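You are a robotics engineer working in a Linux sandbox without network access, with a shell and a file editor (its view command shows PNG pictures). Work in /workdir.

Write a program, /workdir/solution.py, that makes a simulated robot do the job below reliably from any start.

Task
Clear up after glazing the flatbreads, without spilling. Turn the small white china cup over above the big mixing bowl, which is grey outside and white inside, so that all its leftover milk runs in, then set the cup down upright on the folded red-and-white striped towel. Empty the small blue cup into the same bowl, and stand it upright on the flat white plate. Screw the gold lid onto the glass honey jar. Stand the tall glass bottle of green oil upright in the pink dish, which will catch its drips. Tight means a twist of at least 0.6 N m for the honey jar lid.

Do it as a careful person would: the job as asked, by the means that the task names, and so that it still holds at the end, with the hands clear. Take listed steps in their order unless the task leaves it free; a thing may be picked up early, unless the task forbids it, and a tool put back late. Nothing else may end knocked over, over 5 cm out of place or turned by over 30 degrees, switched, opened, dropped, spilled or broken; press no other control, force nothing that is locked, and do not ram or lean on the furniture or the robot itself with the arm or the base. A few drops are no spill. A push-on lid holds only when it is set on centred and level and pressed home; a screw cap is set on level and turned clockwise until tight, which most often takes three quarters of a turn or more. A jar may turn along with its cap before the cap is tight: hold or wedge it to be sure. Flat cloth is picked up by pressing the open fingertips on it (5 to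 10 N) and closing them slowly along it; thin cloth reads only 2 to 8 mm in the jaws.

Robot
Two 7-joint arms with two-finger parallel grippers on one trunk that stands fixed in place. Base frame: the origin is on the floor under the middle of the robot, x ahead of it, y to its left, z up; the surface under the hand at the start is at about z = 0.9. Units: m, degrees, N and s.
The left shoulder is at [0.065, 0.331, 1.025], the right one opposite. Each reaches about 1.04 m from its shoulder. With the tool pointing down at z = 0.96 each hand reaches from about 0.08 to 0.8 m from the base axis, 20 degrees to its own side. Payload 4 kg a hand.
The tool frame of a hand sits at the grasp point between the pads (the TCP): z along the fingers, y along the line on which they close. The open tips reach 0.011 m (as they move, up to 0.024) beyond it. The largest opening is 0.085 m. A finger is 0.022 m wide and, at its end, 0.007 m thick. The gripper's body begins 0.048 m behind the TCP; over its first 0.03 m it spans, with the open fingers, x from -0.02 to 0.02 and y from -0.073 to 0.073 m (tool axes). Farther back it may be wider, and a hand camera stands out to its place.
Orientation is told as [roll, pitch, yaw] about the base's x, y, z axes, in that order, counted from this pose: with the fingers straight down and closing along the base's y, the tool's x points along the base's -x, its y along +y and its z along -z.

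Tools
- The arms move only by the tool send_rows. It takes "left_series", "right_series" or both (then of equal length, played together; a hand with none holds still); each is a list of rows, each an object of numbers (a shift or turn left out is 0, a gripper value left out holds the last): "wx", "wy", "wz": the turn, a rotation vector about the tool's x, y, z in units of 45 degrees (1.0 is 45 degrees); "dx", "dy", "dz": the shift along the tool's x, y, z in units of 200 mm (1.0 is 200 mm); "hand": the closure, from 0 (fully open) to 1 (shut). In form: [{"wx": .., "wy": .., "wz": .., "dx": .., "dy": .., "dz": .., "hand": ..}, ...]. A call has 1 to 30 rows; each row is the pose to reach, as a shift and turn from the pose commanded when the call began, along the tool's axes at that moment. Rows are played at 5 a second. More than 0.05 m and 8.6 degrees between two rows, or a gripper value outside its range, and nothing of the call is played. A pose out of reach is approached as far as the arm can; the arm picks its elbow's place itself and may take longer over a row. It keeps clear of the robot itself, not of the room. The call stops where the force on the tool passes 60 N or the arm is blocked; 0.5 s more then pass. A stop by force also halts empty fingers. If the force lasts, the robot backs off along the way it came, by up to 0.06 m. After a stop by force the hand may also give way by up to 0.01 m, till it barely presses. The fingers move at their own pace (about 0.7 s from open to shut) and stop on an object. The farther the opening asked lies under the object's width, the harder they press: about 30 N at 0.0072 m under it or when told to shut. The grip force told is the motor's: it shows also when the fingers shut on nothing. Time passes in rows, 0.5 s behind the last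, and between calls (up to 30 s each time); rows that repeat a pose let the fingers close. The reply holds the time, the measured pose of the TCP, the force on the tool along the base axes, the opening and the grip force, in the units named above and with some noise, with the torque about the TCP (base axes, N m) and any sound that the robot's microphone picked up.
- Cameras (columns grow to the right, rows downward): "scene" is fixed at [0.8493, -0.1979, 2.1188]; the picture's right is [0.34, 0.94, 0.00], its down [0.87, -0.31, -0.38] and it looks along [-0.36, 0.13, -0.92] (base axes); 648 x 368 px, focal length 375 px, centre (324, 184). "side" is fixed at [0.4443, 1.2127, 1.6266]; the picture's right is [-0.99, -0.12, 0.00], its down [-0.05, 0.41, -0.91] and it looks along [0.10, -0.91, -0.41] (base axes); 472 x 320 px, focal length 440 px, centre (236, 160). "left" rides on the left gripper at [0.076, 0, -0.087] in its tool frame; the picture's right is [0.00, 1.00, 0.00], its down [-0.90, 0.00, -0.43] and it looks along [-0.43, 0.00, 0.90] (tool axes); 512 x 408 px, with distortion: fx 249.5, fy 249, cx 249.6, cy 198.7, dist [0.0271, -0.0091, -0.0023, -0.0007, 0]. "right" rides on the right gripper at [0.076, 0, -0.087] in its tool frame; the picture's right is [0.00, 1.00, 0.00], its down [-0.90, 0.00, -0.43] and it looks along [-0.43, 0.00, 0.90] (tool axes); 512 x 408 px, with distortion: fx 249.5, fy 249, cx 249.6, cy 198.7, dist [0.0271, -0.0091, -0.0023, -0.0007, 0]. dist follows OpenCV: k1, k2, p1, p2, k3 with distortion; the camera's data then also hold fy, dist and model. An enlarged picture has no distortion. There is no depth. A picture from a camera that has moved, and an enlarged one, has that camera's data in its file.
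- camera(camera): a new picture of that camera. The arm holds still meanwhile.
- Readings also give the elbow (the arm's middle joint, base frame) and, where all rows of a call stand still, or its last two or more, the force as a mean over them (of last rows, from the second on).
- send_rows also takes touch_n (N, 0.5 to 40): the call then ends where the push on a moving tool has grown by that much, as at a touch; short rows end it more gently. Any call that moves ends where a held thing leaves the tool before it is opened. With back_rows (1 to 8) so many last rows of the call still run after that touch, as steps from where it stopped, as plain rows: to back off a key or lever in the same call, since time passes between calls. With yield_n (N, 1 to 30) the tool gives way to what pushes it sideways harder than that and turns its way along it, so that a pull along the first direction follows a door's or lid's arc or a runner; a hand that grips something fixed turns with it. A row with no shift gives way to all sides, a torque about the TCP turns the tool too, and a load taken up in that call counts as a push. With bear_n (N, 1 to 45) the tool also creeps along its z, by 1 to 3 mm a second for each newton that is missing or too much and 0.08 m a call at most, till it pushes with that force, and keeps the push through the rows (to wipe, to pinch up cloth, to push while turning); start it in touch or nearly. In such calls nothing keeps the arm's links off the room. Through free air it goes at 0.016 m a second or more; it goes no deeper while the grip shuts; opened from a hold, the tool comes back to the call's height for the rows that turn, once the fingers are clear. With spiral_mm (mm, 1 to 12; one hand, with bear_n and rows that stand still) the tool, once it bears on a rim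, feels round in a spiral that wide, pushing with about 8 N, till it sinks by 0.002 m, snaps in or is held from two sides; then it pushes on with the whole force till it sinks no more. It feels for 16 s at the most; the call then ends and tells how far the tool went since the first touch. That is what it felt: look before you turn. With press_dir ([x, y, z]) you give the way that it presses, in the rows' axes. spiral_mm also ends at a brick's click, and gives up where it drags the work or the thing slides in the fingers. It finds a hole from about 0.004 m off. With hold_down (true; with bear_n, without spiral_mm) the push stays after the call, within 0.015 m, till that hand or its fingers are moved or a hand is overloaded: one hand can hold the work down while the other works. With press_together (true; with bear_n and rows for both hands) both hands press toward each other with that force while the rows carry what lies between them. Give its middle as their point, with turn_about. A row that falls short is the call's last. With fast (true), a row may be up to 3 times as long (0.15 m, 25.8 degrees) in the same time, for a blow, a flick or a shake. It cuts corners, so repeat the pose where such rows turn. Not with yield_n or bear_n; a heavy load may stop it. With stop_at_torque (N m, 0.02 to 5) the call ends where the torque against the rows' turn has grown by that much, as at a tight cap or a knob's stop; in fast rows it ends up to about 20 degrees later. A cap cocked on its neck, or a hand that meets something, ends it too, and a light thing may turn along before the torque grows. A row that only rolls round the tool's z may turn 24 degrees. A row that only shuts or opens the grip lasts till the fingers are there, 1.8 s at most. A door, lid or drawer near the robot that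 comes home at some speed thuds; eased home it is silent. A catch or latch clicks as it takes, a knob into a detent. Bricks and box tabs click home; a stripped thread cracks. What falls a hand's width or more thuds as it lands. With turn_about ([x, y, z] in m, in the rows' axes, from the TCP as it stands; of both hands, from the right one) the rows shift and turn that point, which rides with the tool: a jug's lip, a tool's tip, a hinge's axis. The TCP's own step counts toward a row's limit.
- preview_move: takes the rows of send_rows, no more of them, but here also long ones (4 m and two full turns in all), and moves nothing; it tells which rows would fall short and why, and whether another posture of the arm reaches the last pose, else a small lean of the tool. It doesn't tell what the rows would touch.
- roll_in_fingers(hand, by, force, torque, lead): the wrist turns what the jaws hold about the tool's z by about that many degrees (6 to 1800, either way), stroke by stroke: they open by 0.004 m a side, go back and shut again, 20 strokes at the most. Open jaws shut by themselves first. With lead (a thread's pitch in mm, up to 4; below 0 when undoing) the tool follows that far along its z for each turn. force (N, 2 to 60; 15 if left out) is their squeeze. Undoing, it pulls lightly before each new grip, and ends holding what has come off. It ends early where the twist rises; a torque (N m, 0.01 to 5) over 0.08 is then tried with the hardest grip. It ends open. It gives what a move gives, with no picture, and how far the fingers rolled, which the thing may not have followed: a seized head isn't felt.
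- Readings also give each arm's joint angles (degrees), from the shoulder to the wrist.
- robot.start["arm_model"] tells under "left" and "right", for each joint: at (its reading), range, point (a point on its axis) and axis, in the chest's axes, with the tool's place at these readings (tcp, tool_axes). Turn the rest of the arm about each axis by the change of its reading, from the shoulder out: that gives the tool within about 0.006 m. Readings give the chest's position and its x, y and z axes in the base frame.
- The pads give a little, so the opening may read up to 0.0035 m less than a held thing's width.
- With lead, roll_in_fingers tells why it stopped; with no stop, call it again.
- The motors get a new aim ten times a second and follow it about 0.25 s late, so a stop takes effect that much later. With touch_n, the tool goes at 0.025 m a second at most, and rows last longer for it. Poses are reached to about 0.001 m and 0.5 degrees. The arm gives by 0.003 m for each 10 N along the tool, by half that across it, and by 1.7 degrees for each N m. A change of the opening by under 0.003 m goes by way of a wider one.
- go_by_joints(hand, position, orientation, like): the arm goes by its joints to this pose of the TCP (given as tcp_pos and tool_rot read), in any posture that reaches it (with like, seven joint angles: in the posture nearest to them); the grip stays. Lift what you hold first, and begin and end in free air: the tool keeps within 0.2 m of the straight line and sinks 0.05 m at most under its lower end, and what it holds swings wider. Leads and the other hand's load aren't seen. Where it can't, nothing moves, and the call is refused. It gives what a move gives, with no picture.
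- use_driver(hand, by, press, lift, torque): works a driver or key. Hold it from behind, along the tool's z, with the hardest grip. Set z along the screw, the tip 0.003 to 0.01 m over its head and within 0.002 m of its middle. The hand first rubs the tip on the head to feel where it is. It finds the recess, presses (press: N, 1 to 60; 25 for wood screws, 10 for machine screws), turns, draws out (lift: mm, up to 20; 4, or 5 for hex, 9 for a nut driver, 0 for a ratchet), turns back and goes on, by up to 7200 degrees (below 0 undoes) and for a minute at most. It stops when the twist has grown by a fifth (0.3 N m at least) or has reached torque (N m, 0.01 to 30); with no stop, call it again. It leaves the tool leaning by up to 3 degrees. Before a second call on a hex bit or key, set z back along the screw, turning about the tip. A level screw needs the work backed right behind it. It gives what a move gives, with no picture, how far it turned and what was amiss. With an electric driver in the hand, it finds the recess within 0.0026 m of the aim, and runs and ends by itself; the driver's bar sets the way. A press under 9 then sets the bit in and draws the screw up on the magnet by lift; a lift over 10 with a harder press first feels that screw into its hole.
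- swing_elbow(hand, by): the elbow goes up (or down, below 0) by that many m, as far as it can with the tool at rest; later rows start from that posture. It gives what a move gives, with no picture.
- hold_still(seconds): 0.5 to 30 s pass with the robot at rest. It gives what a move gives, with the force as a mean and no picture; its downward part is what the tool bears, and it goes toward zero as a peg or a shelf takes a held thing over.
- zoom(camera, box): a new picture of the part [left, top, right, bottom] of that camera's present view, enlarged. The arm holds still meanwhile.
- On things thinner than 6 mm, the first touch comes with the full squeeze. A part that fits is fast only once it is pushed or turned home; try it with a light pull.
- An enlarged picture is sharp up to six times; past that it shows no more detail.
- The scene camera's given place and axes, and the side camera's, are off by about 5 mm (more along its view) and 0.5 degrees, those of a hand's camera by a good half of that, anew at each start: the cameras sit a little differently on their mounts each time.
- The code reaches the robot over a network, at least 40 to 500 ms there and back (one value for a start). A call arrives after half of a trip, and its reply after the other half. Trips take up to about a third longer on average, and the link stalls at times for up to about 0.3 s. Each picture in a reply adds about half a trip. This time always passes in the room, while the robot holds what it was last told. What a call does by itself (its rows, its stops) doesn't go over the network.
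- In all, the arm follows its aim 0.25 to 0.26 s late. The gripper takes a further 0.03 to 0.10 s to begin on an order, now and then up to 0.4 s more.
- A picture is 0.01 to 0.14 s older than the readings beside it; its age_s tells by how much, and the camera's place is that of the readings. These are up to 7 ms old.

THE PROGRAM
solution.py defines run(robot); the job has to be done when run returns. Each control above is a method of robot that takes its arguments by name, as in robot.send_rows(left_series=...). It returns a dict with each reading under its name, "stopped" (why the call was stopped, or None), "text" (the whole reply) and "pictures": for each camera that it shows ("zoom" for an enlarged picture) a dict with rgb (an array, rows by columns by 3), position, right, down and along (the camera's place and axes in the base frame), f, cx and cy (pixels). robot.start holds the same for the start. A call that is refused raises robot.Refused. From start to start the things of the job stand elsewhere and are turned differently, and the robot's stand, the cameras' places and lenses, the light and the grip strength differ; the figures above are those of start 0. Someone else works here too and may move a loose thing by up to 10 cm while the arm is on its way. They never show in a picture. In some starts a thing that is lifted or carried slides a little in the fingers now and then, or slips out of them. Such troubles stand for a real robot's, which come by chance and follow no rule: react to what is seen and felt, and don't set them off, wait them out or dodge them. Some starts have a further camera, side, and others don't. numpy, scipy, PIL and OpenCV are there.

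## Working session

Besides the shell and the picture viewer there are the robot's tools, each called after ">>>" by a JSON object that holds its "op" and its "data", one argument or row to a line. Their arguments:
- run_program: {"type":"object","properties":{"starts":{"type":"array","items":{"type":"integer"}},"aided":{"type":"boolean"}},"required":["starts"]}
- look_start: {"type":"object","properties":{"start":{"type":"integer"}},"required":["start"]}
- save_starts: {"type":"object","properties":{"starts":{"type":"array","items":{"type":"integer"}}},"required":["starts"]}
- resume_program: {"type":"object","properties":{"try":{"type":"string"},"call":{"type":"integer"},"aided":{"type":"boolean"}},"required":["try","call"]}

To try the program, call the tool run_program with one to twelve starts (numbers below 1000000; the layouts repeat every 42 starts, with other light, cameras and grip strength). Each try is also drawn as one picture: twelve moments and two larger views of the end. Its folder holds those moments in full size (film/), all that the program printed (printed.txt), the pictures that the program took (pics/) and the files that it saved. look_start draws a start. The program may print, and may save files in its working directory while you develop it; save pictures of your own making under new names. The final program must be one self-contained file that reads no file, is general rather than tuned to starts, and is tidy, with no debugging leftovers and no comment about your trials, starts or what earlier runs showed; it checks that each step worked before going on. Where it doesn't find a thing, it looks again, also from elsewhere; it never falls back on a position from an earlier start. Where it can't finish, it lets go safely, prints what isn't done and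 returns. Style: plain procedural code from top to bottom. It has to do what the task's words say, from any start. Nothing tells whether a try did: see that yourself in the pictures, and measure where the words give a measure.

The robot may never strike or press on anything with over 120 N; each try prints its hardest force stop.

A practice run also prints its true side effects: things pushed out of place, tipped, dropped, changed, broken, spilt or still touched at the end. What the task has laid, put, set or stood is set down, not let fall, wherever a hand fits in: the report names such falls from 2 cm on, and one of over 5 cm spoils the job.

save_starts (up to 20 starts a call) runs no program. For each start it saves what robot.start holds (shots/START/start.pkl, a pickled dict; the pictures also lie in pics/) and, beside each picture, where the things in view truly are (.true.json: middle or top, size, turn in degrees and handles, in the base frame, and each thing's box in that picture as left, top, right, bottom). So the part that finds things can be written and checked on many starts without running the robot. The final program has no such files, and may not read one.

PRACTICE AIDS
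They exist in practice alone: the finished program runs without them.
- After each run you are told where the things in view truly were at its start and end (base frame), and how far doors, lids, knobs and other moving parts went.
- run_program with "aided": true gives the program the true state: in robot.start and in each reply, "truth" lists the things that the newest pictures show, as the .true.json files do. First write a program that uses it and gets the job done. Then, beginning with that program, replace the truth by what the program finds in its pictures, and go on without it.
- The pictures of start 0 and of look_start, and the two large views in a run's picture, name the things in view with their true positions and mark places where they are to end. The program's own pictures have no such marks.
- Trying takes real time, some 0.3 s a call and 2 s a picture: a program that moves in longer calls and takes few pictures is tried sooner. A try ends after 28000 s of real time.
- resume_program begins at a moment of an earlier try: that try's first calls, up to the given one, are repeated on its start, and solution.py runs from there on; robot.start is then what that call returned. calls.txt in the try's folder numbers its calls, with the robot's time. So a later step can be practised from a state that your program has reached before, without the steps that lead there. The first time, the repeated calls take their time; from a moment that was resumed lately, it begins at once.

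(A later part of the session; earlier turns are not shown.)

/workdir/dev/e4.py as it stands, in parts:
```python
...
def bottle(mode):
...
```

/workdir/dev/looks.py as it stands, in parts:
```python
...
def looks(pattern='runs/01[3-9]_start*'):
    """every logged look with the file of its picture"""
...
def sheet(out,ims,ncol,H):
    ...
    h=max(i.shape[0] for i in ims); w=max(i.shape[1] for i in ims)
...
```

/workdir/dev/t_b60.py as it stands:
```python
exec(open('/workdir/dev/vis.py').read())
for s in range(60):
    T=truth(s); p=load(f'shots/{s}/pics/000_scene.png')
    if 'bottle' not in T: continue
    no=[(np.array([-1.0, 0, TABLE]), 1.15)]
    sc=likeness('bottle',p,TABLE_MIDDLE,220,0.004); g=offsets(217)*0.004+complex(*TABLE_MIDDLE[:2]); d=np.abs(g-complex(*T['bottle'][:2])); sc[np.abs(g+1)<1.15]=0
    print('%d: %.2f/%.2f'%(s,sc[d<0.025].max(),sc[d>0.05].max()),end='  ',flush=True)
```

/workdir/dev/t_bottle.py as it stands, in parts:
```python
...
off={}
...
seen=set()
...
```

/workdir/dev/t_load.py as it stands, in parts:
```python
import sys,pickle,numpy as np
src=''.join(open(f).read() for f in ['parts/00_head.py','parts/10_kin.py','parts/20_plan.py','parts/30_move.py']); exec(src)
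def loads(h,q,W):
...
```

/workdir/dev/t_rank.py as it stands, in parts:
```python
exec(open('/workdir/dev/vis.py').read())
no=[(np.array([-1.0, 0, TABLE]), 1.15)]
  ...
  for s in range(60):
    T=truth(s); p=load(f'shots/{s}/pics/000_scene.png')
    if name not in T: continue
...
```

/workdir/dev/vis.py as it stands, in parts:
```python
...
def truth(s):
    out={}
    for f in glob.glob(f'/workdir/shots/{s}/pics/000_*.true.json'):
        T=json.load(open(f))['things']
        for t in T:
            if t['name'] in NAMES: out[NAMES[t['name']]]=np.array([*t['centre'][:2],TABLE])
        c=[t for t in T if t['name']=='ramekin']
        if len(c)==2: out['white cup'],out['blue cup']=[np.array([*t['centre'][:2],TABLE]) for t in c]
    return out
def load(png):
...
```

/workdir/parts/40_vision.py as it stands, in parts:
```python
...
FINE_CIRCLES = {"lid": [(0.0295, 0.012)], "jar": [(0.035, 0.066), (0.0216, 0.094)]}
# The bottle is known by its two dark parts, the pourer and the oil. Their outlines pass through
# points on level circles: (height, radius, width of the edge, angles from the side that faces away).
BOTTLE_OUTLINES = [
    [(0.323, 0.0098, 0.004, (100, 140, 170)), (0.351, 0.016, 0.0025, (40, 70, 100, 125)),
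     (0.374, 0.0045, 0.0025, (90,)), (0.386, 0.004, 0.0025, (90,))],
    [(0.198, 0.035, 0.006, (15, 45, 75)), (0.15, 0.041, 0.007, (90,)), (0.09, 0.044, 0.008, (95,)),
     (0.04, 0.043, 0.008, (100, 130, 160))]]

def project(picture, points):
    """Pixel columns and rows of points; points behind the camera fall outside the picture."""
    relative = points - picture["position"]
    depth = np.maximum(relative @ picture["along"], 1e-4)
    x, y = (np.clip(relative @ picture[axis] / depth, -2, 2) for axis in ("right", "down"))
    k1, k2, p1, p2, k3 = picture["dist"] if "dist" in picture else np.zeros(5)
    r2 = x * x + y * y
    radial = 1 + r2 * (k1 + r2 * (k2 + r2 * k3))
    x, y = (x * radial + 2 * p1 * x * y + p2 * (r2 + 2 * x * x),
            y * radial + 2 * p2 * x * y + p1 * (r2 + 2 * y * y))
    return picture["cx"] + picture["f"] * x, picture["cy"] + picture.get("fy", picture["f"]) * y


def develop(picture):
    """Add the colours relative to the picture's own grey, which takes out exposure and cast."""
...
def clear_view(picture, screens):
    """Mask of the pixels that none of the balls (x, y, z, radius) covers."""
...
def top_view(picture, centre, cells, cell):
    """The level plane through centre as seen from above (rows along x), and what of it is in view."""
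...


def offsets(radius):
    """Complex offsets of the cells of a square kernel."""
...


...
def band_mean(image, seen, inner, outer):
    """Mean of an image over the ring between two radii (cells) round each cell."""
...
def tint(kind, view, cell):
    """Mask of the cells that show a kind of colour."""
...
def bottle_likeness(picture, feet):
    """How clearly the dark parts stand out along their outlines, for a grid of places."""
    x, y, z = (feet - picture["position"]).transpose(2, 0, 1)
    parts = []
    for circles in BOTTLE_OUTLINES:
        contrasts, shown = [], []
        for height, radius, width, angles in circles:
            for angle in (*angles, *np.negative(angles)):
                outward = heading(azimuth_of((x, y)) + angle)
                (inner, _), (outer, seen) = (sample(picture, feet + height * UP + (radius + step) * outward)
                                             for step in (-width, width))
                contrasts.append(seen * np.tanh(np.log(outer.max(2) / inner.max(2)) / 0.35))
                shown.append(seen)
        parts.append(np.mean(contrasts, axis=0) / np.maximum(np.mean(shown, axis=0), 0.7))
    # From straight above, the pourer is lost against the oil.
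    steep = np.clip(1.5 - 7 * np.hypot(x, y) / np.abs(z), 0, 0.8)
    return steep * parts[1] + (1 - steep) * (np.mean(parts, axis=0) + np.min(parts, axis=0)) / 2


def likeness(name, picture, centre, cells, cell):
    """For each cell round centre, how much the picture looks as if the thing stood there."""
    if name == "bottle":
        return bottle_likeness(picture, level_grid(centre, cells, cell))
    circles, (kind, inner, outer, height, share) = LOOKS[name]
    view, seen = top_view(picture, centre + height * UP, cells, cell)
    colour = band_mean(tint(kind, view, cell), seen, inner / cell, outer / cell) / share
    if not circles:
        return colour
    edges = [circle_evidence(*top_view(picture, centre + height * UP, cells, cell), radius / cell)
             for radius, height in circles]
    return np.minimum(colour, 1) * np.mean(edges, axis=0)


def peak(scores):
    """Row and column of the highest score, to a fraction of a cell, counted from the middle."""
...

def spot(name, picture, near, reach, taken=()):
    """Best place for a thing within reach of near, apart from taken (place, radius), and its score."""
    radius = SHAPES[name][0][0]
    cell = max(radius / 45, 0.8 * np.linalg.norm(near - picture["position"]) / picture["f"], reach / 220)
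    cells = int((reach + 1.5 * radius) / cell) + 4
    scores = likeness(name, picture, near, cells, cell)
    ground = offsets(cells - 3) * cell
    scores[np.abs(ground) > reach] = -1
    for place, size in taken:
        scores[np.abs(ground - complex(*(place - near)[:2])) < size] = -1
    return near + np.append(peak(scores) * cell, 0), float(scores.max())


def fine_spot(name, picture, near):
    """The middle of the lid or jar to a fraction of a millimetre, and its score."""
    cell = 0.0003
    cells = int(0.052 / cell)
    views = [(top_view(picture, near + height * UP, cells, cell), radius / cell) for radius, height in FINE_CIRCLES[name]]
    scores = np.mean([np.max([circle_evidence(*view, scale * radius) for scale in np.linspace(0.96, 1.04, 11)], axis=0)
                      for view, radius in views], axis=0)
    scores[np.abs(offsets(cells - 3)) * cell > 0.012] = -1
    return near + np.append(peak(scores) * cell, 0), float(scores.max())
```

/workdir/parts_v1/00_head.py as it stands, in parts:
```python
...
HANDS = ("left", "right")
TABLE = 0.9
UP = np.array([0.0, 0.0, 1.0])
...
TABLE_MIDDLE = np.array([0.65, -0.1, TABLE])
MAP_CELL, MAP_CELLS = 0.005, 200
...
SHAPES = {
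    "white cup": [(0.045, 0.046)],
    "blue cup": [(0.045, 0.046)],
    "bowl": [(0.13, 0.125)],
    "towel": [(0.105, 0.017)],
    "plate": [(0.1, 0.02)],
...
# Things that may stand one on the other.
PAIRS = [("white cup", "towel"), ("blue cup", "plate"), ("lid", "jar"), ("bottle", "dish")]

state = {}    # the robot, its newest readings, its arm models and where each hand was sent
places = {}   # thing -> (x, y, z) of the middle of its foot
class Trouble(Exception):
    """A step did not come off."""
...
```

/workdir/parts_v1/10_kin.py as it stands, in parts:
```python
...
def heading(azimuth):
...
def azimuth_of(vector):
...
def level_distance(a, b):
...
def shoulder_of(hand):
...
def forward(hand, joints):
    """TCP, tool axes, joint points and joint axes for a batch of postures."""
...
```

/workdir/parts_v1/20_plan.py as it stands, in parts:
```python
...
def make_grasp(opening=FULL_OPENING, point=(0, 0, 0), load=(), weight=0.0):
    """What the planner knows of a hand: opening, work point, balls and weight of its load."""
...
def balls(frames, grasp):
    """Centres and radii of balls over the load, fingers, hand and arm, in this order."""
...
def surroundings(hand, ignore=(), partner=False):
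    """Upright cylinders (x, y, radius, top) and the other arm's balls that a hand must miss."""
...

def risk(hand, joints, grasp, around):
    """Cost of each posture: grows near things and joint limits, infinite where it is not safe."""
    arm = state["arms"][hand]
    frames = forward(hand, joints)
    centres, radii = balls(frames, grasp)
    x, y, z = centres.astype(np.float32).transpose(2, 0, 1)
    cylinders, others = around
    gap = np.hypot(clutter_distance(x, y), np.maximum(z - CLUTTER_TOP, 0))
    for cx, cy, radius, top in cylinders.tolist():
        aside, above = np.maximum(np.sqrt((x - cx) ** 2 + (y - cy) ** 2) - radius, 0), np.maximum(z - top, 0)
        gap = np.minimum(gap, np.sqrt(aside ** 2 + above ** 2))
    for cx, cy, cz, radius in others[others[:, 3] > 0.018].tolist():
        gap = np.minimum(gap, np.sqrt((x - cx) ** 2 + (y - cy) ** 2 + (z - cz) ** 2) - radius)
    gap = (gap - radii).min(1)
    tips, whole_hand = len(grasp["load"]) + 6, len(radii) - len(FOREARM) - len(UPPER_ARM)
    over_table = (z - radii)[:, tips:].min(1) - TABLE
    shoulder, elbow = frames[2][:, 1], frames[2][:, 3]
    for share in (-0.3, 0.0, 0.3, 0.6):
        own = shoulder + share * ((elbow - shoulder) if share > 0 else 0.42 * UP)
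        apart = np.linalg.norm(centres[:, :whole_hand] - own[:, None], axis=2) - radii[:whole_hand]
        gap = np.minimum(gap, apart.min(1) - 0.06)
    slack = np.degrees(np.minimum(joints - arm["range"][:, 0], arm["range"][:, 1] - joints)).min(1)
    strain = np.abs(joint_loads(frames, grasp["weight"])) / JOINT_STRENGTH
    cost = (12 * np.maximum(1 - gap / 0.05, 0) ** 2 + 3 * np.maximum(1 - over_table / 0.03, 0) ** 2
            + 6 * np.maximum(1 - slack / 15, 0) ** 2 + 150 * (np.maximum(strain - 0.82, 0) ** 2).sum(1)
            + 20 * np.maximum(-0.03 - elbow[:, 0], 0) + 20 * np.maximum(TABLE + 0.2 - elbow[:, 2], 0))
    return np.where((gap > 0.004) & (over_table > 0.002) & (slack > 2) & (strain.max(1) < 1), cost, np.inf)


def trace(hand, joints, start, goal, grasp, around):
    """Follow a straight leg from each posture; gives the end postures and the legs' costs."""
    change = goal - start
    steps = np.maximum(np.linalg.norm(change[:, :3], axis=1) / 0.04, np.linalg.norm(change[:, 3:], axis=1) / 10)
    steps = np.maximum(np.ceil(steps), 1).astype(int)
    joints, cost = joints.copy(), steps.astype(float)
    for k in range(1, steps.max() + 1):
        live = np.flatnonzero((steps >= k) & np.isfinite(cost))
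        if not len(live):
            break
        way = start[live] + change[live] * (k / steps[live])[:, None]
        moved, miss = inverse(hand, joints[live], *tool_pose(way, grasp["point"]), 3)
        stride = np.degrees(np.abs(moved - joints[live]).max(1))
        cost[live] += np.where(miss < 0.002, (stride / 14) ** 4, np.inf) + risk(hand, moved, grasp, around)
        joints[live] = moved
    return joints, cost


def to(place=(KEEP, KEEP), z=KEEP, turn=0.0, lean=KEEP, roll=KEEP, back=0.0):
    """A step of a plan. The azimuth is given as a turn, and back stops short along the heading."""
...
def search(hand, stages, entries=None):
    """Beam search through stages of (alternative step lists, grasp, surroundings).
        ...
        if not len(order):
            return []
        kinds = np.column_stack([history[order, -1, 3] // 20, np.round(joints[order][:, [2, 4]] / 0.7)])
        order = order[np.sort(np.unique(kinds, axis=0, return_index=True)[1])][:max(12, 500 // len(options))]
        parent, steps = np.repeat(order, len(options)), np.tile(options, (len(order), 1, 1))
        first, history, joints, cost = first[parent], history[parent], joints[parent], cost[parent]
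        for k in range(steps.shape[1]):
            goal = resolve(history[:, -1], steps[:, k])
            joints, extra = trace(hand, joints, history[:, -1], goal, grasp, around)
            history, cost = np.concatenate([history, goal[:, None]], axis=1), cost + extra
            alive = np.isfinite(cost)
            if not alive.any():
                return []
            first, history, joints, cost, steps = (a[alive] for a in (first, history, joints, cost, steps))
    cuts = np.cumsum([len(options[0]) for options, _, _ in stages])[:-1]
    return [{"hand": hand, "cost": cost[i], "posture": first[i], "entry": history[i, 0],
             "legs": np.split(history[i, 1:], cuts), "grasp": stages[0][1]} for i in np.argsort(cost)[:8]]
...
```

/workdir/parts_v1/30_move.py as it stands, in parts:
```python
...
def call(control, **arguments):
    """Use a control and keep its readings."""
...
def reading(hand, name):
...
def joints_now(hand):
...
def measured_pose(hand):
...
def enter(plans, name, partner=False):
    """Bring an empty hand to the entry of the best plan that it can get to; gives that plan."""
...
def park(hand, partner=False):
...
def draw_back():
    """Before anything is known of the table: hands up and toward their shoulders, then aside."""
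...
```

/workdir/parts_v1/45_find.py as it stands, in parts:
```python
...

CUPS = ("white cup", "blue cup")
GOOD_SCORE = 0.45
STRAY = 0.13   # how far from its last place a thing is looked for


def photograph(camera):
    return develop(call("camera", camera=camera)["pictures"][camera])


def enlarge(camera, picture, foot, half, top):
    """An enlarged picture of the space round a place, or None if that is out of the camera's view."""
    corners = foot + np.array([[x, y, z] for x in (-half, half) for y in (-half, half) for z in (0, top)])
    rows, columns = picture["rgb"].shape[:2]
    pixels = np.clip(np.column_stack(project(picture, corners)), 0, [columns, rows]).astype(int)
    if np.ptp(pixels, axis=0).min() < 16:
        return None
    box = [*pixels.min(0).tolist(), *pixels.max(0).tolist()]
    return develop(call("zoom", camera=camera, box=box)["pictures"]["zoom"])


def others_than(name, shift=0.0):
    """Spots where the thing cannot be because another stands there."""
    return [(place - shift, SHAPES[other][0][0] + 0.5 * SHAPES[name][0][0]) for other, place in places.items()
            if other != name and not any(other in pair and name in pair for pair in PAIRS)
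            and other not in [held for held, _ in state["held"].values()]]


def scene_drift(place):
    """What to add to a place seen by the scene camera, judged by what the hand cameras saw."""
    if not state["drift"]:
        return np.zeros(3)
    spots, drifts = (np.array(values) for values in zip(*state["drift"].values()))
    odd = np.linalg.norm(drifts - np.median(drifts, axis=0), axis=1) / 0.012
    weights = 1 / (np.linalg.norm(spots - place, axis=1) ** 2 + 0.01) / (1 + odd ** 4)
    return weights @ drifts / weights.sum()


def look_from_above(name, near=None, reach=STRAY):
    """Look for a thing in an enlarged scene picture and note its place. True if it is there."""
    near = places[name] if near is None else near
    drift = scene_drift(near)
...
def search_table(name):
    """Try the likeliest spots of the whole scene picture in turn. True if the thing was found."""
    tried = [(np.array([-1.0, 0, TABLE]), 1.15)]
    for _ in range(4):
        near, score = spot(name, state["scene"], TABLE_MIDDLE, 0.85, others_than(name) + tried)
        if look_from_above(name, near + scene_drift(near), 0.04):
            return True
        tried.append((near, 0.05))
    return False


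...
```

View /workdir/v/a.png

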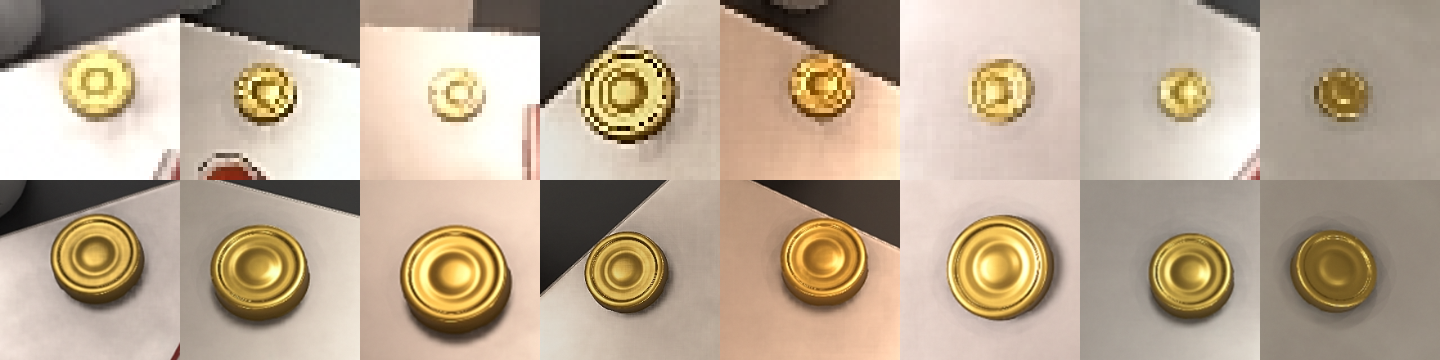

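```bash
cd /workdir; cat > /tmp/a.py <<'E'
exec(open('/workdir/dev/vis.py').read())
ims=[]
name='white cup'
for s in range(60):
    T=truth(s); p=load(f'shots/{s}/pics/000_scene.png')
    if name not in T: continue
    cell=0.004; sc=likeness(name,p,TABLE_MIDDLE,220,cell); g=offsets(217)*cell+complex(*TABLE_MIDDLE[:2]); sc[np.abs(g+1)<1.15]=0
    for k,v in T.items():
        sc[np.abs(g-complex(*v[:2]))<SHAPES[k][0][0]+0.022]=0
    b=sc.max(); i=np.unravel_index(sc.argmax(),sc.shape); w=g[i]
    if b>0.5:
        print(s,'%.2f'%b,np.round(w,2),end=' | '); u,v=project(p,np.array([w.real,w.imag,0.945])); u,v=int(u),int(v)
        im=cv2.copyMakeBorder(p['rgb'],30,30,30,30,0)[v:v+60,u:u+60]; im=cv2.resize(im,(140,140)); cv2.putText(im,'%d %.2f'%(s,b),(2,12),0,0.45,(0,255,0)); ims.append(im)
sheet('v/a.png',ims[:50],10,140)
allp={}
for s in range(42):
    for k,v in truth(s).items(): allp.setdefault(k,[]).append(v)
print()
for k,v in allp.items(): print(k,np.min(v,0)[:2],np.max(v,0)[:2])
E
python3 /tmp/a.py
```

```text
0 0.54 (-0.14+0.77j) | 1 0.53 (0.15+0.32j) | 6 0.64 (0.26-0.66j) | 8 0.59 (1.39+0.49j) | 9 0.62 (1.31+0.61j) | 10 0.60 (0.59+0.6j) | 11 0.66 (1.3+0.57j) | 12 0.51 (0.01-0.74j) | 13 0.62 (1.24+0.56j) | 14 0.65 (1.33+0.61j) | 15 0.60 (0.14-0.32j) | 16 0.56 (1.34+0.43j) | 17 0.60 (0.12+0.57j) | 18 0.55 (1.34+0.57j) | 20 0.57 (0.22+0.57j) | 21 0.71 (0.61+0.45j) | 22 0.58 (0.56-0.12j) | 23 0.70 (0.61+0.42j) | 24 0.56 (0.28+0.63j) | 25 0.56 (0.17-0.3j) | 27 0.56 (0.15+0.28j) | 28 0.51 (0.18+0.44j) | 29 0.63 (0.14+0.31j) | 30 0.56 (1.3+0.55j) | 31 0.68 (1.26+0.63j) | 33 0.52 (0.15-0.23j) | 35 0.50 (0.14+0.72j) | 36 0.62 (0.09+0.65j) | 37 0.62 (0.17+0.69j) | 38 0.58 (0.26-0.43j) | 39 0.51 (0.08+0.42j) | 40 0.54 (0.31+0.67j) | 41 0.69 (0.66+0.43j) | 42 0.52 (0.11+0.54j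) | 44 0.52 (0.15+0.33j) | 45 0.58 (1.24+0.56j) | 46 0.61 (0.33+0.48j) | 47 0.63 (0.55+0.49j) | 48 0.61 (1.26+0.67j) | 49 0.56 (0.11-0.32j) | 50 0.80 (1.27+0.75j) | 51 0.56 (1.31+0.62j) | 54 0.70 (0.47+0.5j) | 56 0.50 (0.13-0.23j) | 57 0.76 (1.27+0.58j) | 58 0.54 (0.15+0.29j) | 59 0.57 (-0.02-0.63j) | Traceback (most recent call last):
  File "/tmp/a.py", line 14, in <module>
    sheet('v/a.png',ims[:50],10,140)
    ^^^^^
NameError: name 'sheet' is not defined. Did you mean: 'shift'?
```

View /workdir/v/a.png

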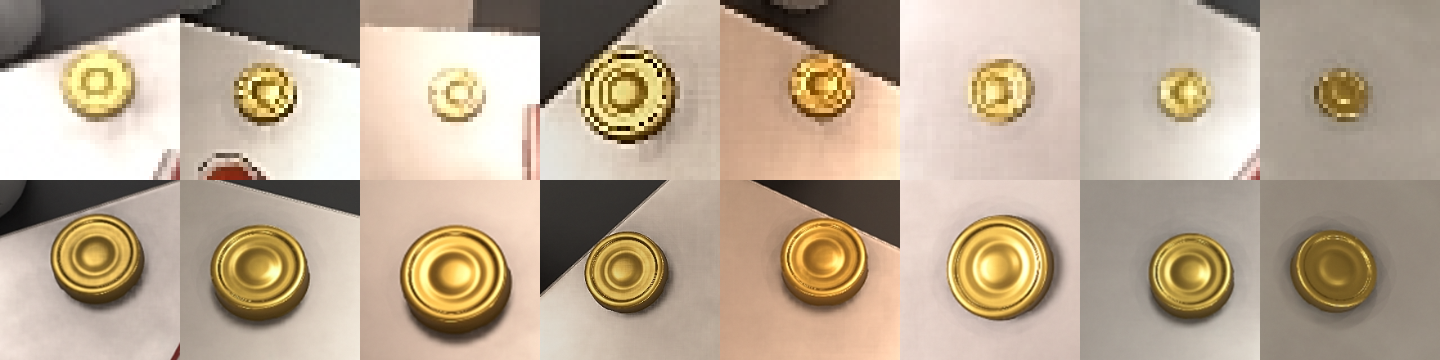

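```bash
cd /workdir; cat > /tmp/a.py <<'E'
exec(open('/workdir/dev/vis.py').read())
allp={}
for s in range(60):
    for k,v in truth(s).items(): allp.setdefault(k,[]).append(v)
for k,v in allp.items():
    v=np.array(v); print(k,np.min(v,0)[:2],np.max(v,0)[:2],'max from base %.2f'%np.hypot(v[:,0],v[:,1]).max())
E
python3 /tmp/a.py; grep -h "ENTER" runs/013_start*/log.txt | awk '{print $3,$4,$5,$6,$7}' | sort | tr '\n' ';'
```

```text
bowl [ 0.54  -0.543] [ 0.816 -0.027] max from base 0.91
towel [ 0.277 -0.337] [0.498 0.096] max from base 0.52
plate [ 0.612 -0.203] [0.924 0.263] max from base 0.93
jar [ 0.248 -0.783] [ 0.601 -0.127] max from base 0.88
bottle [0.457 0.03 ] [0.771 0.5  ] max from base 0.81
dish [ 0.64  -0.035] [1.021 0.451] max from base 1.07
lid [ 0.235 -0.555] [ 0.351 -0.092] max from base 0.62
white cup [ 0.243 -0.261] [0.57  0.294] max from base 0.62
blue cup [ 0.403 -0.152] [0.701 0.417] max from base 0.73
blue cup left cost 229;blue cup left cost 229;blue cup left cost 234;blue cup right cost 228;blue cup right cost 231;blue cup right cost 237;blue cup right cost 244;blue cup right cost 262;bottle left cost 23 [;bottle left cost 24 [;bottle left cost 25 [;bottle left cost 28 [;bottle left cost 34 [;bottle left cost 35 [;bottle left cost 35 [;bottle left cost 36 [;bottle left cost 36 [;bottle left cost 45 [;bottle left cost 46 [;bottle left cost 52 [;dish left cost 16 [;dish left cost 19 [;dish left cost 20 [;dish left cost 22 [;dish left cost 24 [;dish left cost 24 [;dish left cost 29 [;dish left cost 57 [;jar left cost 20 [;jar left cost 21 [;jar left cost 22 [;jar left cost 23 [;jar left cost 25 [;jar left cost 28 [;jar left cost 37 [;jar left cost 61 [;lid right cost 105 [;lid right cost 57 [;lid right cost 57 [;lid right cost 60 [;lid right cost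 62 [;lid right cost 63 [;lid right cost 67 [;lid right cost 70 [;white cup left cost 230;white cup left cost 237;white cup right cost 240;white cup right cost 242;white cup right cost 243;white cup right cost 245;white cup right cost 246;white cup right cost 249;white cup right cost 32;white cup right cost 33;white cup right cost 33;
```

```bash
cd /workdir; cat > /tmp/a.py <<'E'
exec(open('/workdir/dev/looks.py').read())
ims=[]
for s,n in ((39,173),(39,156),(17,183),(3,191),(12,168),(8,147)):
    d=[d for d in looks() if d['s']==s and d['n']==n][0]; p=load(d['file']); pl,sc=spot('bottle',p,d['near'],0.13)
    im=p['rgb'].copy(); away=azimuth_of(pl-p['position'])
    u,v=project(p,pl+0.15*UP); u,v=int(u),int(v); K=3; big=cv2.resize(im,None,fx=K,fy=K,interpolation=cv2.INTER_CUBIC)
    for part in BOTTLE_OUTLINES:
        for h,r,w,A in part:
            for a in (*A,*np.negative(A)):
                for st,c in ((-w,(0,255,0)),(w,(255,255,0))):
                    x,y=project(p,pl+h*UP+(r+st)*heading(away+a)); cv2.circle(big,(int(x*K),int(y*K)),2,c,-1)
    big=cv2.copyMakeBorder(big,300,300,300,300,0); ims.append(big[v*K:v*K+600,u*K:u*K+600]); print(s,n,sc)
sheet('v/a.png',ims,3,480)
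E
python3 /tmp/a.py
```

```text
39 173 0.4254975436206372
39 156 0.5723401304834098
17 183 0.5454853098122838
3 191 0.5709780884449316
12 168 0.6410734415054321
8 147 0.6162731647491455
```

View /workdir/v/a.png

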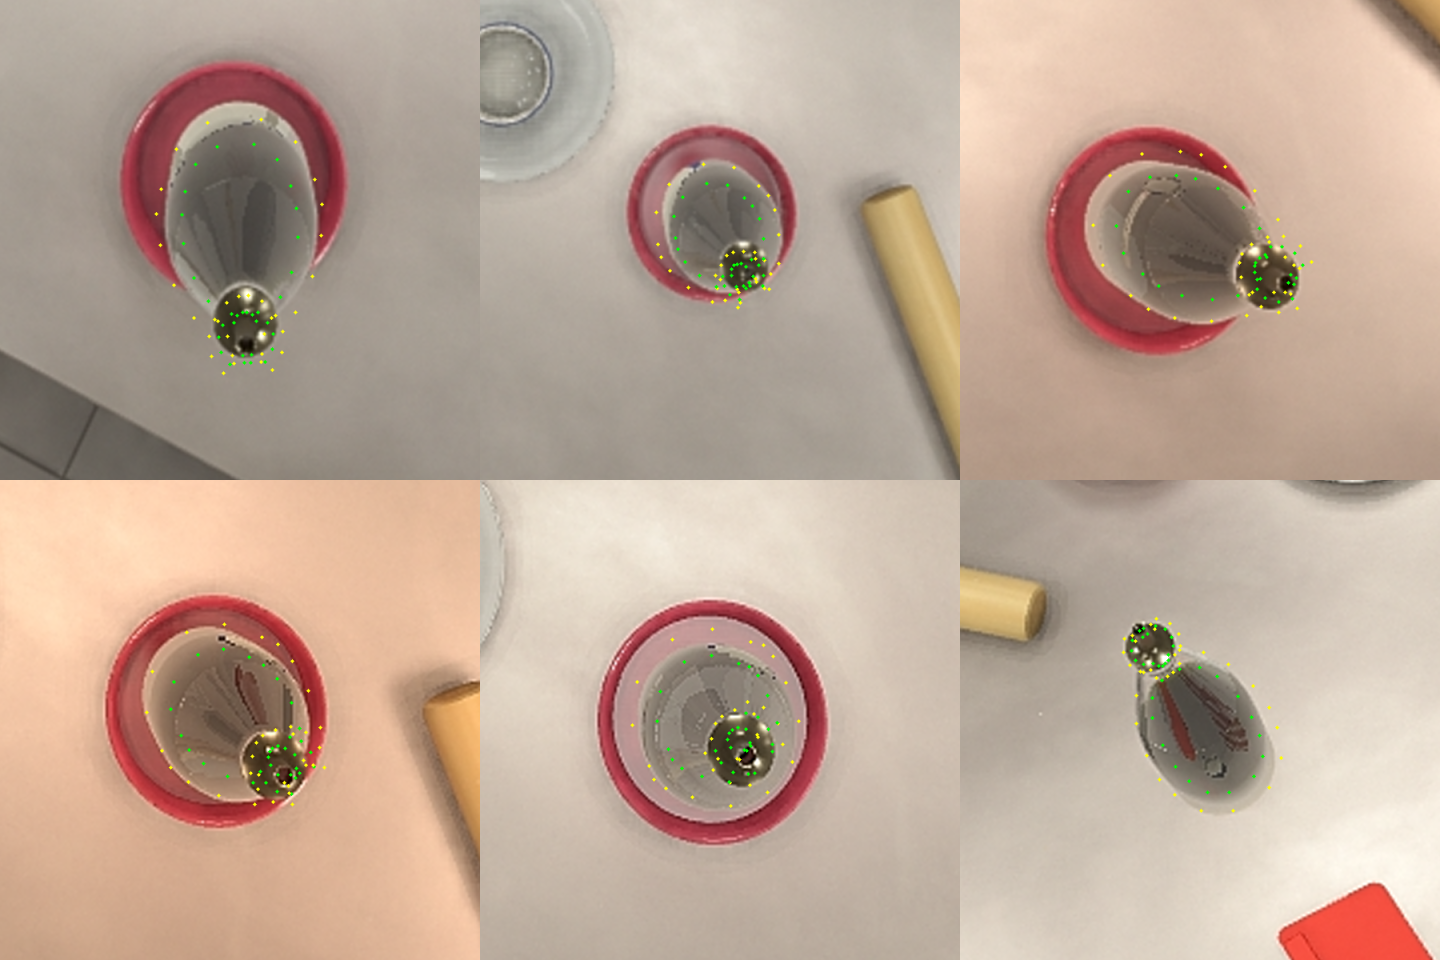

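```bash
cd /workdir; python3 - <<'E'
f='parts/40_vision.py'; s=open(f).read()
a=s.index('# The bottle is known by its two'); b=s.index('def project')
s=s[:a]+'''# The bottle is known by its dark parts: cap, oil, and the stem of stopper and pourer. Their outlines
# pass through points on level circles: (height, radius, width of the edge, angles from the far side).
BOTTLE_OUTLINES = [
    [(0.351, 0.016, 0.0028, (30, 55, 80, 105, 130))],
    [(0.198, 0.035, 0.008, (25, 50, 75)), (0.15, 0.041, 0.009, (90,)), (0.09, 0.043, 0.01, (95,)),
     (0.04, 0.041, 0.01, (100, 130, 160))],
    [(0.323, 0.0098, 0.004, (100, 140, 170)), (0.374, 0.0045, 0.0025, (90,)), (0.386, 0.004, 0.0025, (90,))]]


'''+s[b:]
a=s.index('    # From straight above, the pourer'); b=s.index('def likeness')
s=s[:a]+'''    cap, oil, stem = parts
    slant = np.clip(2.5 * np.hypot(x, y) / np.abs(z) - 0.5, 0, 1)   # from straight above the cap hides the stem
    return 0.5 * np.minimum(cap, oil) + 0.5 * (cap + oil + 2 * slant * stem) / (2 + 2 * slant)


'''+s[b:]
s=s.replace('/ 0.35))','/ 0.25))')
open(f,'w').write(s)
E
python3 dev/t_bottle.py | awk '{printf "%s | ", $0; if(NR%2==0) print ""}'; echo; python3 dev/t_b60.py
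```

```text
0 4 scene [ 0.8 -2.6] 0.90 second 0.46 t 1.5 | 0 9 sceneZ [-0.2 -4.2] 0.98 second 0.35 t 0.7 | 
0 129 left [-3.1  3.3] 0.84 second 0.37 t 0.4 | 0 154 sceneZ [-0.5 -4.2] 0.90 second 0.58 t 0.4 | 
12 4 scene [-6.2 -5. ] 0.86 second 0.39 t 1.4 | 12 9 sceneZ [-6. -3.] 0.95 second 0.44 t 0.8 | 
12 127 left [ 3.5 -4.6] 0.81 second 0.42 t 0.5 | 12 168 sceneZ [-4.5 -1.7] 0.79 second 0.35 t 0.6 | 
17 4 scene [ 0.5 -6. ] 0.87 second 0.45 t 1.5 | 17 9 sceneZ [-0.2 -4.4] 0.92 second 0.44 t 0.7 | 
17 148 left [0.1 0.3] 0.81 second 0.38 t 0.4 | 17 166 sceneZ [-3.  -2.4] 0.82 second 0.49 t 0.6 | 
17 183 sceneZ [-6.4 -4.1] 0.66 second 0.38 t 0.6 | 21 4 scene [-3.1  2.2] 0.94 second 0.45 t 1.5 | 
21 9 sceneZ [-4.2  3.9] 0.93 second 0.31 t 0.8 | 21 129 left [-0.9 -1.2] 0.87 second 0.45 t 0.5 | 
21 146 sceneZ [1.  7.4] 0.76 second 0.56 t 0.4 | 3 3 scene [-4.8  1.5] 0.84 second 0.38 t 1.5 | 
3 8 sceneZ [-4.9  2. ] 0.91 second 0.39 t 0.8 | 3 173 left [-1.9 -2.5] 0.90 second 0.44 t 0.5 | 
3 191 sceneZ [3.4 4.1] 0.71 second 0.43 t 0.7 | 30 3 scene [-0.1 -3. ] 0.80 second 0.50 t 1.5 | 
30 8 sceneZ [1.6 0.7] 0.91 second 0.48 t 0.8 | 30 143 left [ 3.4 -1.8] 0.80 second 0.33 t 0.4 | 
30 161 sceneZ [ 1.6 -3.7] 0.80 second 0.49 t 0.6 | 30 177 sceneZ [ 0.8 -3.8] 0.89 second 0.45 t 0.5 | 
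39 4 scene [ 1.8 -2.7] 0.91 second 0.40 t 1.4 | 39 9 sceneZ [ 2.5 -4.7] 0.94 second 0.37 t 0.8 | 
39 138 left [5.9 1.5] 0.71 second 0.40 t 0.4 | 39 156 sceneZ [ 2.6 -3.9] 0.69 second 0.42 t 0.4 | 
39 173 sceneZ [ 5.2 -3. ] 0.70 second 0.41 t 0.6 | 8 4 scene [ -0.4 -11.4] 0.81 second 0.42 t 1.2 | 
8 9 sceneZ [  1.3 -11.1] 0.87 second 0.42 t 0.8 | 8 130 left [2.3 0.8] 0.98 second 0.40 t 0.4 | 
8 147 sceneZ [ -0.7 -11.6] 0.89 second 0.48 t 0.4 | 8 168 left [0.2 1.2] 0.81 second 0.44 t 0.4 | 
8 186 sceneZ [-1.4 -8.7] 0.84 second 0.41 t 0.4 | 8 202 sceneZ [  1.7 -10. ] 0.81 second 0.42 t 0.4 | 

0: 0.90/0.42  1: 0.92/0.45  2: 0.90/0.45  3: 0.80/0.45  4: 0.89/0.49  5: 0.93/0.40  6: 0.85/0.62  7: 0.84/0.39  8: 0.86/0.49  9: 0.89/0.41  10: 0.87/0.44  11: 0.83/0.41  12: 0.87/0.39  13: 0.84/0.45  14: 0.80/0.52  15: 0.87/0.48  16: 0.86/0.51  17: 0.89/0.40  18: 0.70/0.55  19: 0.89/0.45  20: 0.86/0.39  21: 0.93/0.48  22: 0.24/0.51  23: 0.95/0.43  24: 0.92/0.43  25: 0.92/0.39  26: 0.91/0.38  27: 0.82/0.38  28: 0.91/0.36  29: 0.90/0.43  30: 0.81/0.45  31: 0.83/0.40  32: 0.93/0.38  33: 0.66/0.44  34: 0.83/0.44  35: 0.80/0.40  36: 0.89/0.49  37: 0.87/0.40  38: 0.96/0.44  39: 0.89/0.39  40: 0.66/0.52  41: 0.90/0.47  42: 0.88/0.39  43: 0.90/0.46  44: 0.92/0.38  45: 0.86/0.44  46: 0.83/0.49  47: 0.93/0.44  48: 0.86/0.40  49: 0.92/0.43  50: 0.83/0.45  51: 0.81/0.45  52: 0.80/0.45  53: 0.90/0.50  54: 0.96/0.41  55: 0.80/0.36  56: 0.66/0.47  57: 0.81/0.43  58: 0.91/0.46  59: 0.74/0.47  
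```

```bash
cd /workdir; python3 - <<'E'
def sub(f,*pairs):
    s=open(f).read()
    for a,b in pairs:
        assert s.count(a)==1,(f,a,s.count(a))
        s=s.replace(a,b)
    open(f,'w').write(s)
def between(f,a,b,new):
    s=open(f).read(); i=s.index(a); j=s.index(b,i) if b else len(s)
    open(f,'w').write(s[:i]+new+s[j:])

sub('parts/00_head.py',
 ('''PAIRS = [("white cup", "towel"), ("blue cup", "plate"), ("lid", "jar"), ("bottle", "dish")]
''','''PAIRS = [("white cup", "towel"), ("blue cup", "plate"), ("lid", "jar"), ("bottle", "dish")]
SEAT = {"towel": 0.017, "plate": 0.006, "dish": 0.005}   # height at which things stand on these
'''))

# planning: leeway when replanning
sub('parts/20_plan.py',
 ('''def risk(hand, joints, grasp, around):
    """Cost of each posture: grows near things and joint limits, infinite where it is not safe."""''',
  '''def risk(hand, joints, grasp, around, leeway=0):
    """Cost of each posture: grows near things and joint limits, infinite where it is not safe.

    With a leeway of 1 the margins are narrower, for a move that is already under way.
    """'''),
 ('''    return np.where((gap > 0.004) & (over_table > 0.002) & (slack > 2) & (strain.max(1) < 1), cost, np.inf)''',
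  '''    safe = (gap > 0.005 - 0.006 * leeway) & (over_table > 0.002 - 0.004 * leeway) & (slack > 3 - 2 * leeway)
    return np.where(safe & (strain.max(1) < 1 + 0.028 * leeway), cost, np.inf)'''),
 ('def trace(hand, joints, start, goal, grasp, around):','def trace(hand, joints, start, goal, grasp, around, leeway):'),
 ('+ risk(hand, moved, grasp, around)','+ risk(hand, moved, grasp, around, leeway)'),
 ('trace(hand, joints, history[:, -1], goal, grasp, around)','trace(hand, joints, history[:, -1], goal, grasp, around, entries is None)'))

between('parts/40_vision.py','def spot(','def fine_spot','''def spot(name, picture, near, reach, taken=()):
    """Best place for a thing within reach of near, apart from taken (place, radius), and its score."""
    radius = SHAPES[name][0][0]
    cell = max(radius / 45, 0.8 * np.linalg.norm(near - picture["position"]) / picture["f"], reach / 220)
    cells = int((reach + 1.5 * radius) / cell) + 4
    scores = likeness(name, picture, near, cells, cell)
    ground = offsets(cells - 3) * cell + complex(*near[:2])
    away = np.abs(ground - complex(*near[:2]))
    scores[(away > reach) | (ground.real < 0.15) | (np.abs(ground) > 1.2)] = -1
    for place, size in taken:
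        scores[np.abs(ground - complex(*place[:2])) < size] = -1
    favoured = scores + 0.1 * (away < 0.025)   # in doubt, a thing is where it was
    return near + np.append(peak(favoured) * cell, 0), float(scores.flat[favoured.argmax()])


''')

between('parts/45_find.py','CUPS = (',None,'''CUPS = ("white cup", "blue cup")
FAIR_SCORE, SURE_SCORE = 0.45, 0.62
STRAY = 0.13   # how far from its last place a thing is looked for


def held_names():
    return [name for name, _ in state["held"].values()]


def screens(sought):
    """Balls that cover what may hide a thing: both arms, what they hold, and the bottle."""
    found = []
    for hand in HANDS:
        name, grasp = state["held"].get(hand, (None, make_grasp()))
        load = grasp["load"] + [0, 0, 0, 0.007] if name != sought else ()
        frames = *(value[None] for value in measured_pose(hand)), *forward(hand, joints_now(hand)[None])[2:]
        centres, radii = balls(frames, make_grasp(reading(hand, "gripper_width"), load=load))
        found += list(np.column_stack([centres[0], radii]))
    if "bottle" in places and "bottle" not in (sought, *held_names()):
        found += [[*(places["bottle"] + height * UP), 0.046] for height in (0.05, 0.1, 0.15, 0.2)]
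    return np.array(found)


def photograph(camera, sought=None, box=None):
    """A picture, or an enlarged part of it, with whatever hides the thing sought masked out."""
    if box is None:
        picture = call("camera", camera=camera)["pictures"][camera]
    else:
        picture = call("zoom", camera=camera, box=box)["pictures"]["zoom"]
    return dict(develop(picture), clear=clear_view(picture, screens(sought)))


def enlarge(camera, picture, sought, foot, half, top):
    """An enlarged picture of the space round a place, or None if that is out of the camera's view."""
    corners = foot + np.array([[x, y, z] for x in (-half, half) for y in (-half, half) for z in (0, top)])
    rows, columns = picture["rgb"].shape[:2]
    pixels = np.clip(np.column_stack(project(picture, corners)), 0, [columns, rows]).astype(int)
    if np.ptp(pixels, axis=0).min() < 16:
        return None
    return photograph(camera, sought, [*pixels.min(0).tolist(), *pixels.max(0).tolist()])


def others_than(name, shift=0.0):
    """Spots where the thing cannot be because another stands there."""
    return [(place - shift, SHAPES[other][0][0] + 0.5 * SHAPES[name][0][0]) for other, place in places.items()
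            if other not in (name, *held_names()) and not any({name, other} == set(pair) for pair in PAIRS)]


def note(name, place):
    """Keep a thing's place, with its foot on whatever lies under it."""
    seats = [SEAT[under] for top, under in PAIRS if top == name and under in SEAT and under in places
             and level_distance(place, places[under]) < SHAPES[under][0][0]]
    places[name] = np.append(place[:2], TABLE + sum(seats))


def scene_drift(place):
    """What to add to a place seen by the scene camera, judged by what the hand cameras saw."""
    if not state["drift"]:
        return np.zeros(3)
    spots, drifts = (np.array(values) for values in zip(*state["drift"].values()))
    odd = np.linalg.norm(drifts - np.median(drifts, axis=0), axis=1) / 0.012
    weights = 1 / (np.linalg.norm(spots - place, axis=1) ** 2 + 0.03) / (1 + odd ** 4)
    return weights @ drifts / weights.sum() * [1, 1, 0]


def look_from_above(name, near=None, reach=STRAY, least=FAIR_SCORE):
    """Look for a thing in an enlarged scene picture and note its place. Gives its score, or 0."""
    near = places[name] if near is None else near
    drift = scene_drift(near)
    picture = enlarge("scene", state["scene"], name, near - drift, reach + 1.3 * SHAPES[name][0][0], SHAPES[name][-1][1])
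    if picture is None:
        return 0
    place, score = spot(name, picture, near - drift, reach, others_than(name, drift))
    if score < least:
        return 0
    note(name, place + drift)
    state["above"][name] = place
    if name in CUPS:
        state["blueness"][name] = blueness(picture, place)
    return score


def look_by_hand(hand, name, reach=STRAY):
    """Look for a thing with a hand's camera and note its place. Gives its score, or 0."""
    place, score = spot(name, photograph(hand, name), places[name], reach, others_than(name))
    if score < FAIR_SCORE:
        return 0
    seen_above = state["above"].pop(name, None)
    if (seen_above is not None and level_distance(place, seen_above) < 0.03 and score > SURE_SCORE
            and name not in ("towel", "bottle")):
        state["drift"][name] = place, place - seen_above
    note(name, place)
    return score


def look_again(hand, name):
    """Find a thing on the way to it, from the hand or else from above; gives how far it was off."""
    before = places[name]
    if not (look_by_hand(hand, name) or look_from_above(name)):
        raise Trouble(f"lost sight of the {name}")
    return level_distance(before, places[name])


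def has_moved(hand, name, must_show=False):
    """Look past a load at the thing that it is bound for. Its place stays unless it is clearly off."""
    before, seen_above = places[name], dict(state["above"])
    if not (look_from_above(name) or look_by_hand(hand, name)) and must_show:
        raise Trouble(f"lost sight of the {name}")
    if level_distance(before, places[name]) > 0.022:
        return True
    places[name], state["above"] = before, seen_above
    return False


def blueness(picture, foot):
    """How much bluer than its inside the outer wall of a cup looks."""
    view, _ = top_view(picture, foot + 0.043 * UP, 60, 0.001)
    blue, radius = np.log(view[..., 2] / view[..., 0]), np.abs(offsets(57))
    return np.percentile(blue[(radius > 40) & (radius < 54)], 95) - np.median(blue[(radius > 33) & (radius < 41)])


def map_clutter():
    """Note where the wooden pins lie, which are the only other tall things near the job."""
    view, seen = top_view(state["scene"], TABLE_MIDDLE + 0.03 * UP, MAP_CELLS, MAP_CELL)
    wood = np.uint8(tint("wood", view, MAP_CELL) * seen)
    count, labels, stats, _ = cv2.connectedComponentsWithStats(cv2.morphologyEx(wood, cv2.MORPH_OPEN, np.ones((3, 3))))
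    long = [label for label in range(1, count) if np.hypot(*stats[label, 2:4]) > 0.15 / MAP_CELL]
    distance = cv2.distanceTransform(np.uint8(~np.isin(labels, long)), cv2.DIST_L2, 5) * MAP_CELL
    state["clutter"] = np.clip(distance - 0.01, 0, 1)


def is_bare(place, name):
    """Whether the scene picture shows bare table, with room for the thing, at a place."""
    radius = SHAPES[name][0][0] + 0.02
    view, seen = top_view(state["scene"], place - scene_drift(place), 20, MAP_CELL)
    coloured = np.ptp(np.log(view), axis=2) > 0.3
    return (place[0] > 0.3 and seen[20, 20] and band_mean(coloured, seen, 0, radius / MAP_CELL)[20, 20] < 0.05
            and all(level_distance(place, other) > size + radius for other, size in others_than(name)))


def search_from_above(name):
    """Enlarge the likeliest spots of the scene picture, then all parts of the table; gives the best score."""
    tried, best = [], 0
    for _ in range(3):
        near, _ = spot(name, state["scene"], TABLE_MIDDLE, 0.85, others_than(name) + tried)
        tried.append((near, 0.05))
        best = look_from_above(name, near + scene_drift(near), 0.04, max(best, FAIR_SCORE)) or best
        if best > SURE_SCORE:
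            return best
    for x in (0.35, 0.63, 0.91):
        for y in (-0.14, 0.14, -0.42, 0.42, -0.7):
            best = look_from_above(name, np.array([x, y, TABLE]), 0.2, max(best, FAIR_SCORE)) or best
            if best > SURE_SCORE:
                return best
    return best


def search_by_hand(name):
    """Look over the table from both hands' cameras. True if the thing was found."""
    for hand in HANDS:
        for azimuth in (-50, 0, 50):
            way = np.array([*(shoulder_of(hand) + 0.3 * heading(azimuth))[:2], TABLE + 0.48, azimuth, 50, 0])
            plans = search(hand, [([[to()]], make_grasp(), surroundings(hand))], way[None])
            if plans:
                enter(plans, "table")
                ahead = (way[:3] + 0.25 * heading(azimuth)) * [1, 1, 0] + TABLE * UP
                place, score = spot(name, photograph(hand, name), ahead, 0.45, others_than(name))
                if score > (FAIR_SCORE + SURE_SCORE) / 2:
                    note(name, place)
                    return True
    return False


def find(*names):
    """Bring the places of these things up to date, with the arms out of the way."""
    for name in names:
        if not (name in places and look_from_above(name)):
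            places.pop(name, None)
            if not state["scene is new"]:
                state["scene"], state["scene is new"] = photograph("scene"), True
            if not search_from_above(name):
                search_by_hand(name)
                for hand in HANDS:
                    park(hand)


def survey():
    """Clear the scene camera's view and find everything."""
    draw_back()
    state["scene"] = photograph("scene")
    map_clutter()
    find("bottle", "dish", "bowl", "towel", "plate", "jar", "lid", *CUPS)
    white, blue = (state["blueness"].get(cup, 0.16) for cup in CUPS)
    if white > blue:
        for notes in (places, state["above"]):
            swapped = {other: notes.pop(cup) for cup, other in zip(CUPS, CUPS[::-1]) if cup in notes}
            notes.update(swapped)


''')
sub('parts/45_find.py',('''            if not state["scene is new"]:
                state["scene"], state["scene is new"] = photograph("scene"), True
''',''),
('''    tried, best = [], 0
''','''    tried, best, whole = [], 0, photograph("scene", name)
'''),
('spot(name, state["scene"], TABLE_MIDDLE, 0.85','spot(name, whole, TABLE_MIDDLE, 0.85'))
E
```

```text
(no output)
```

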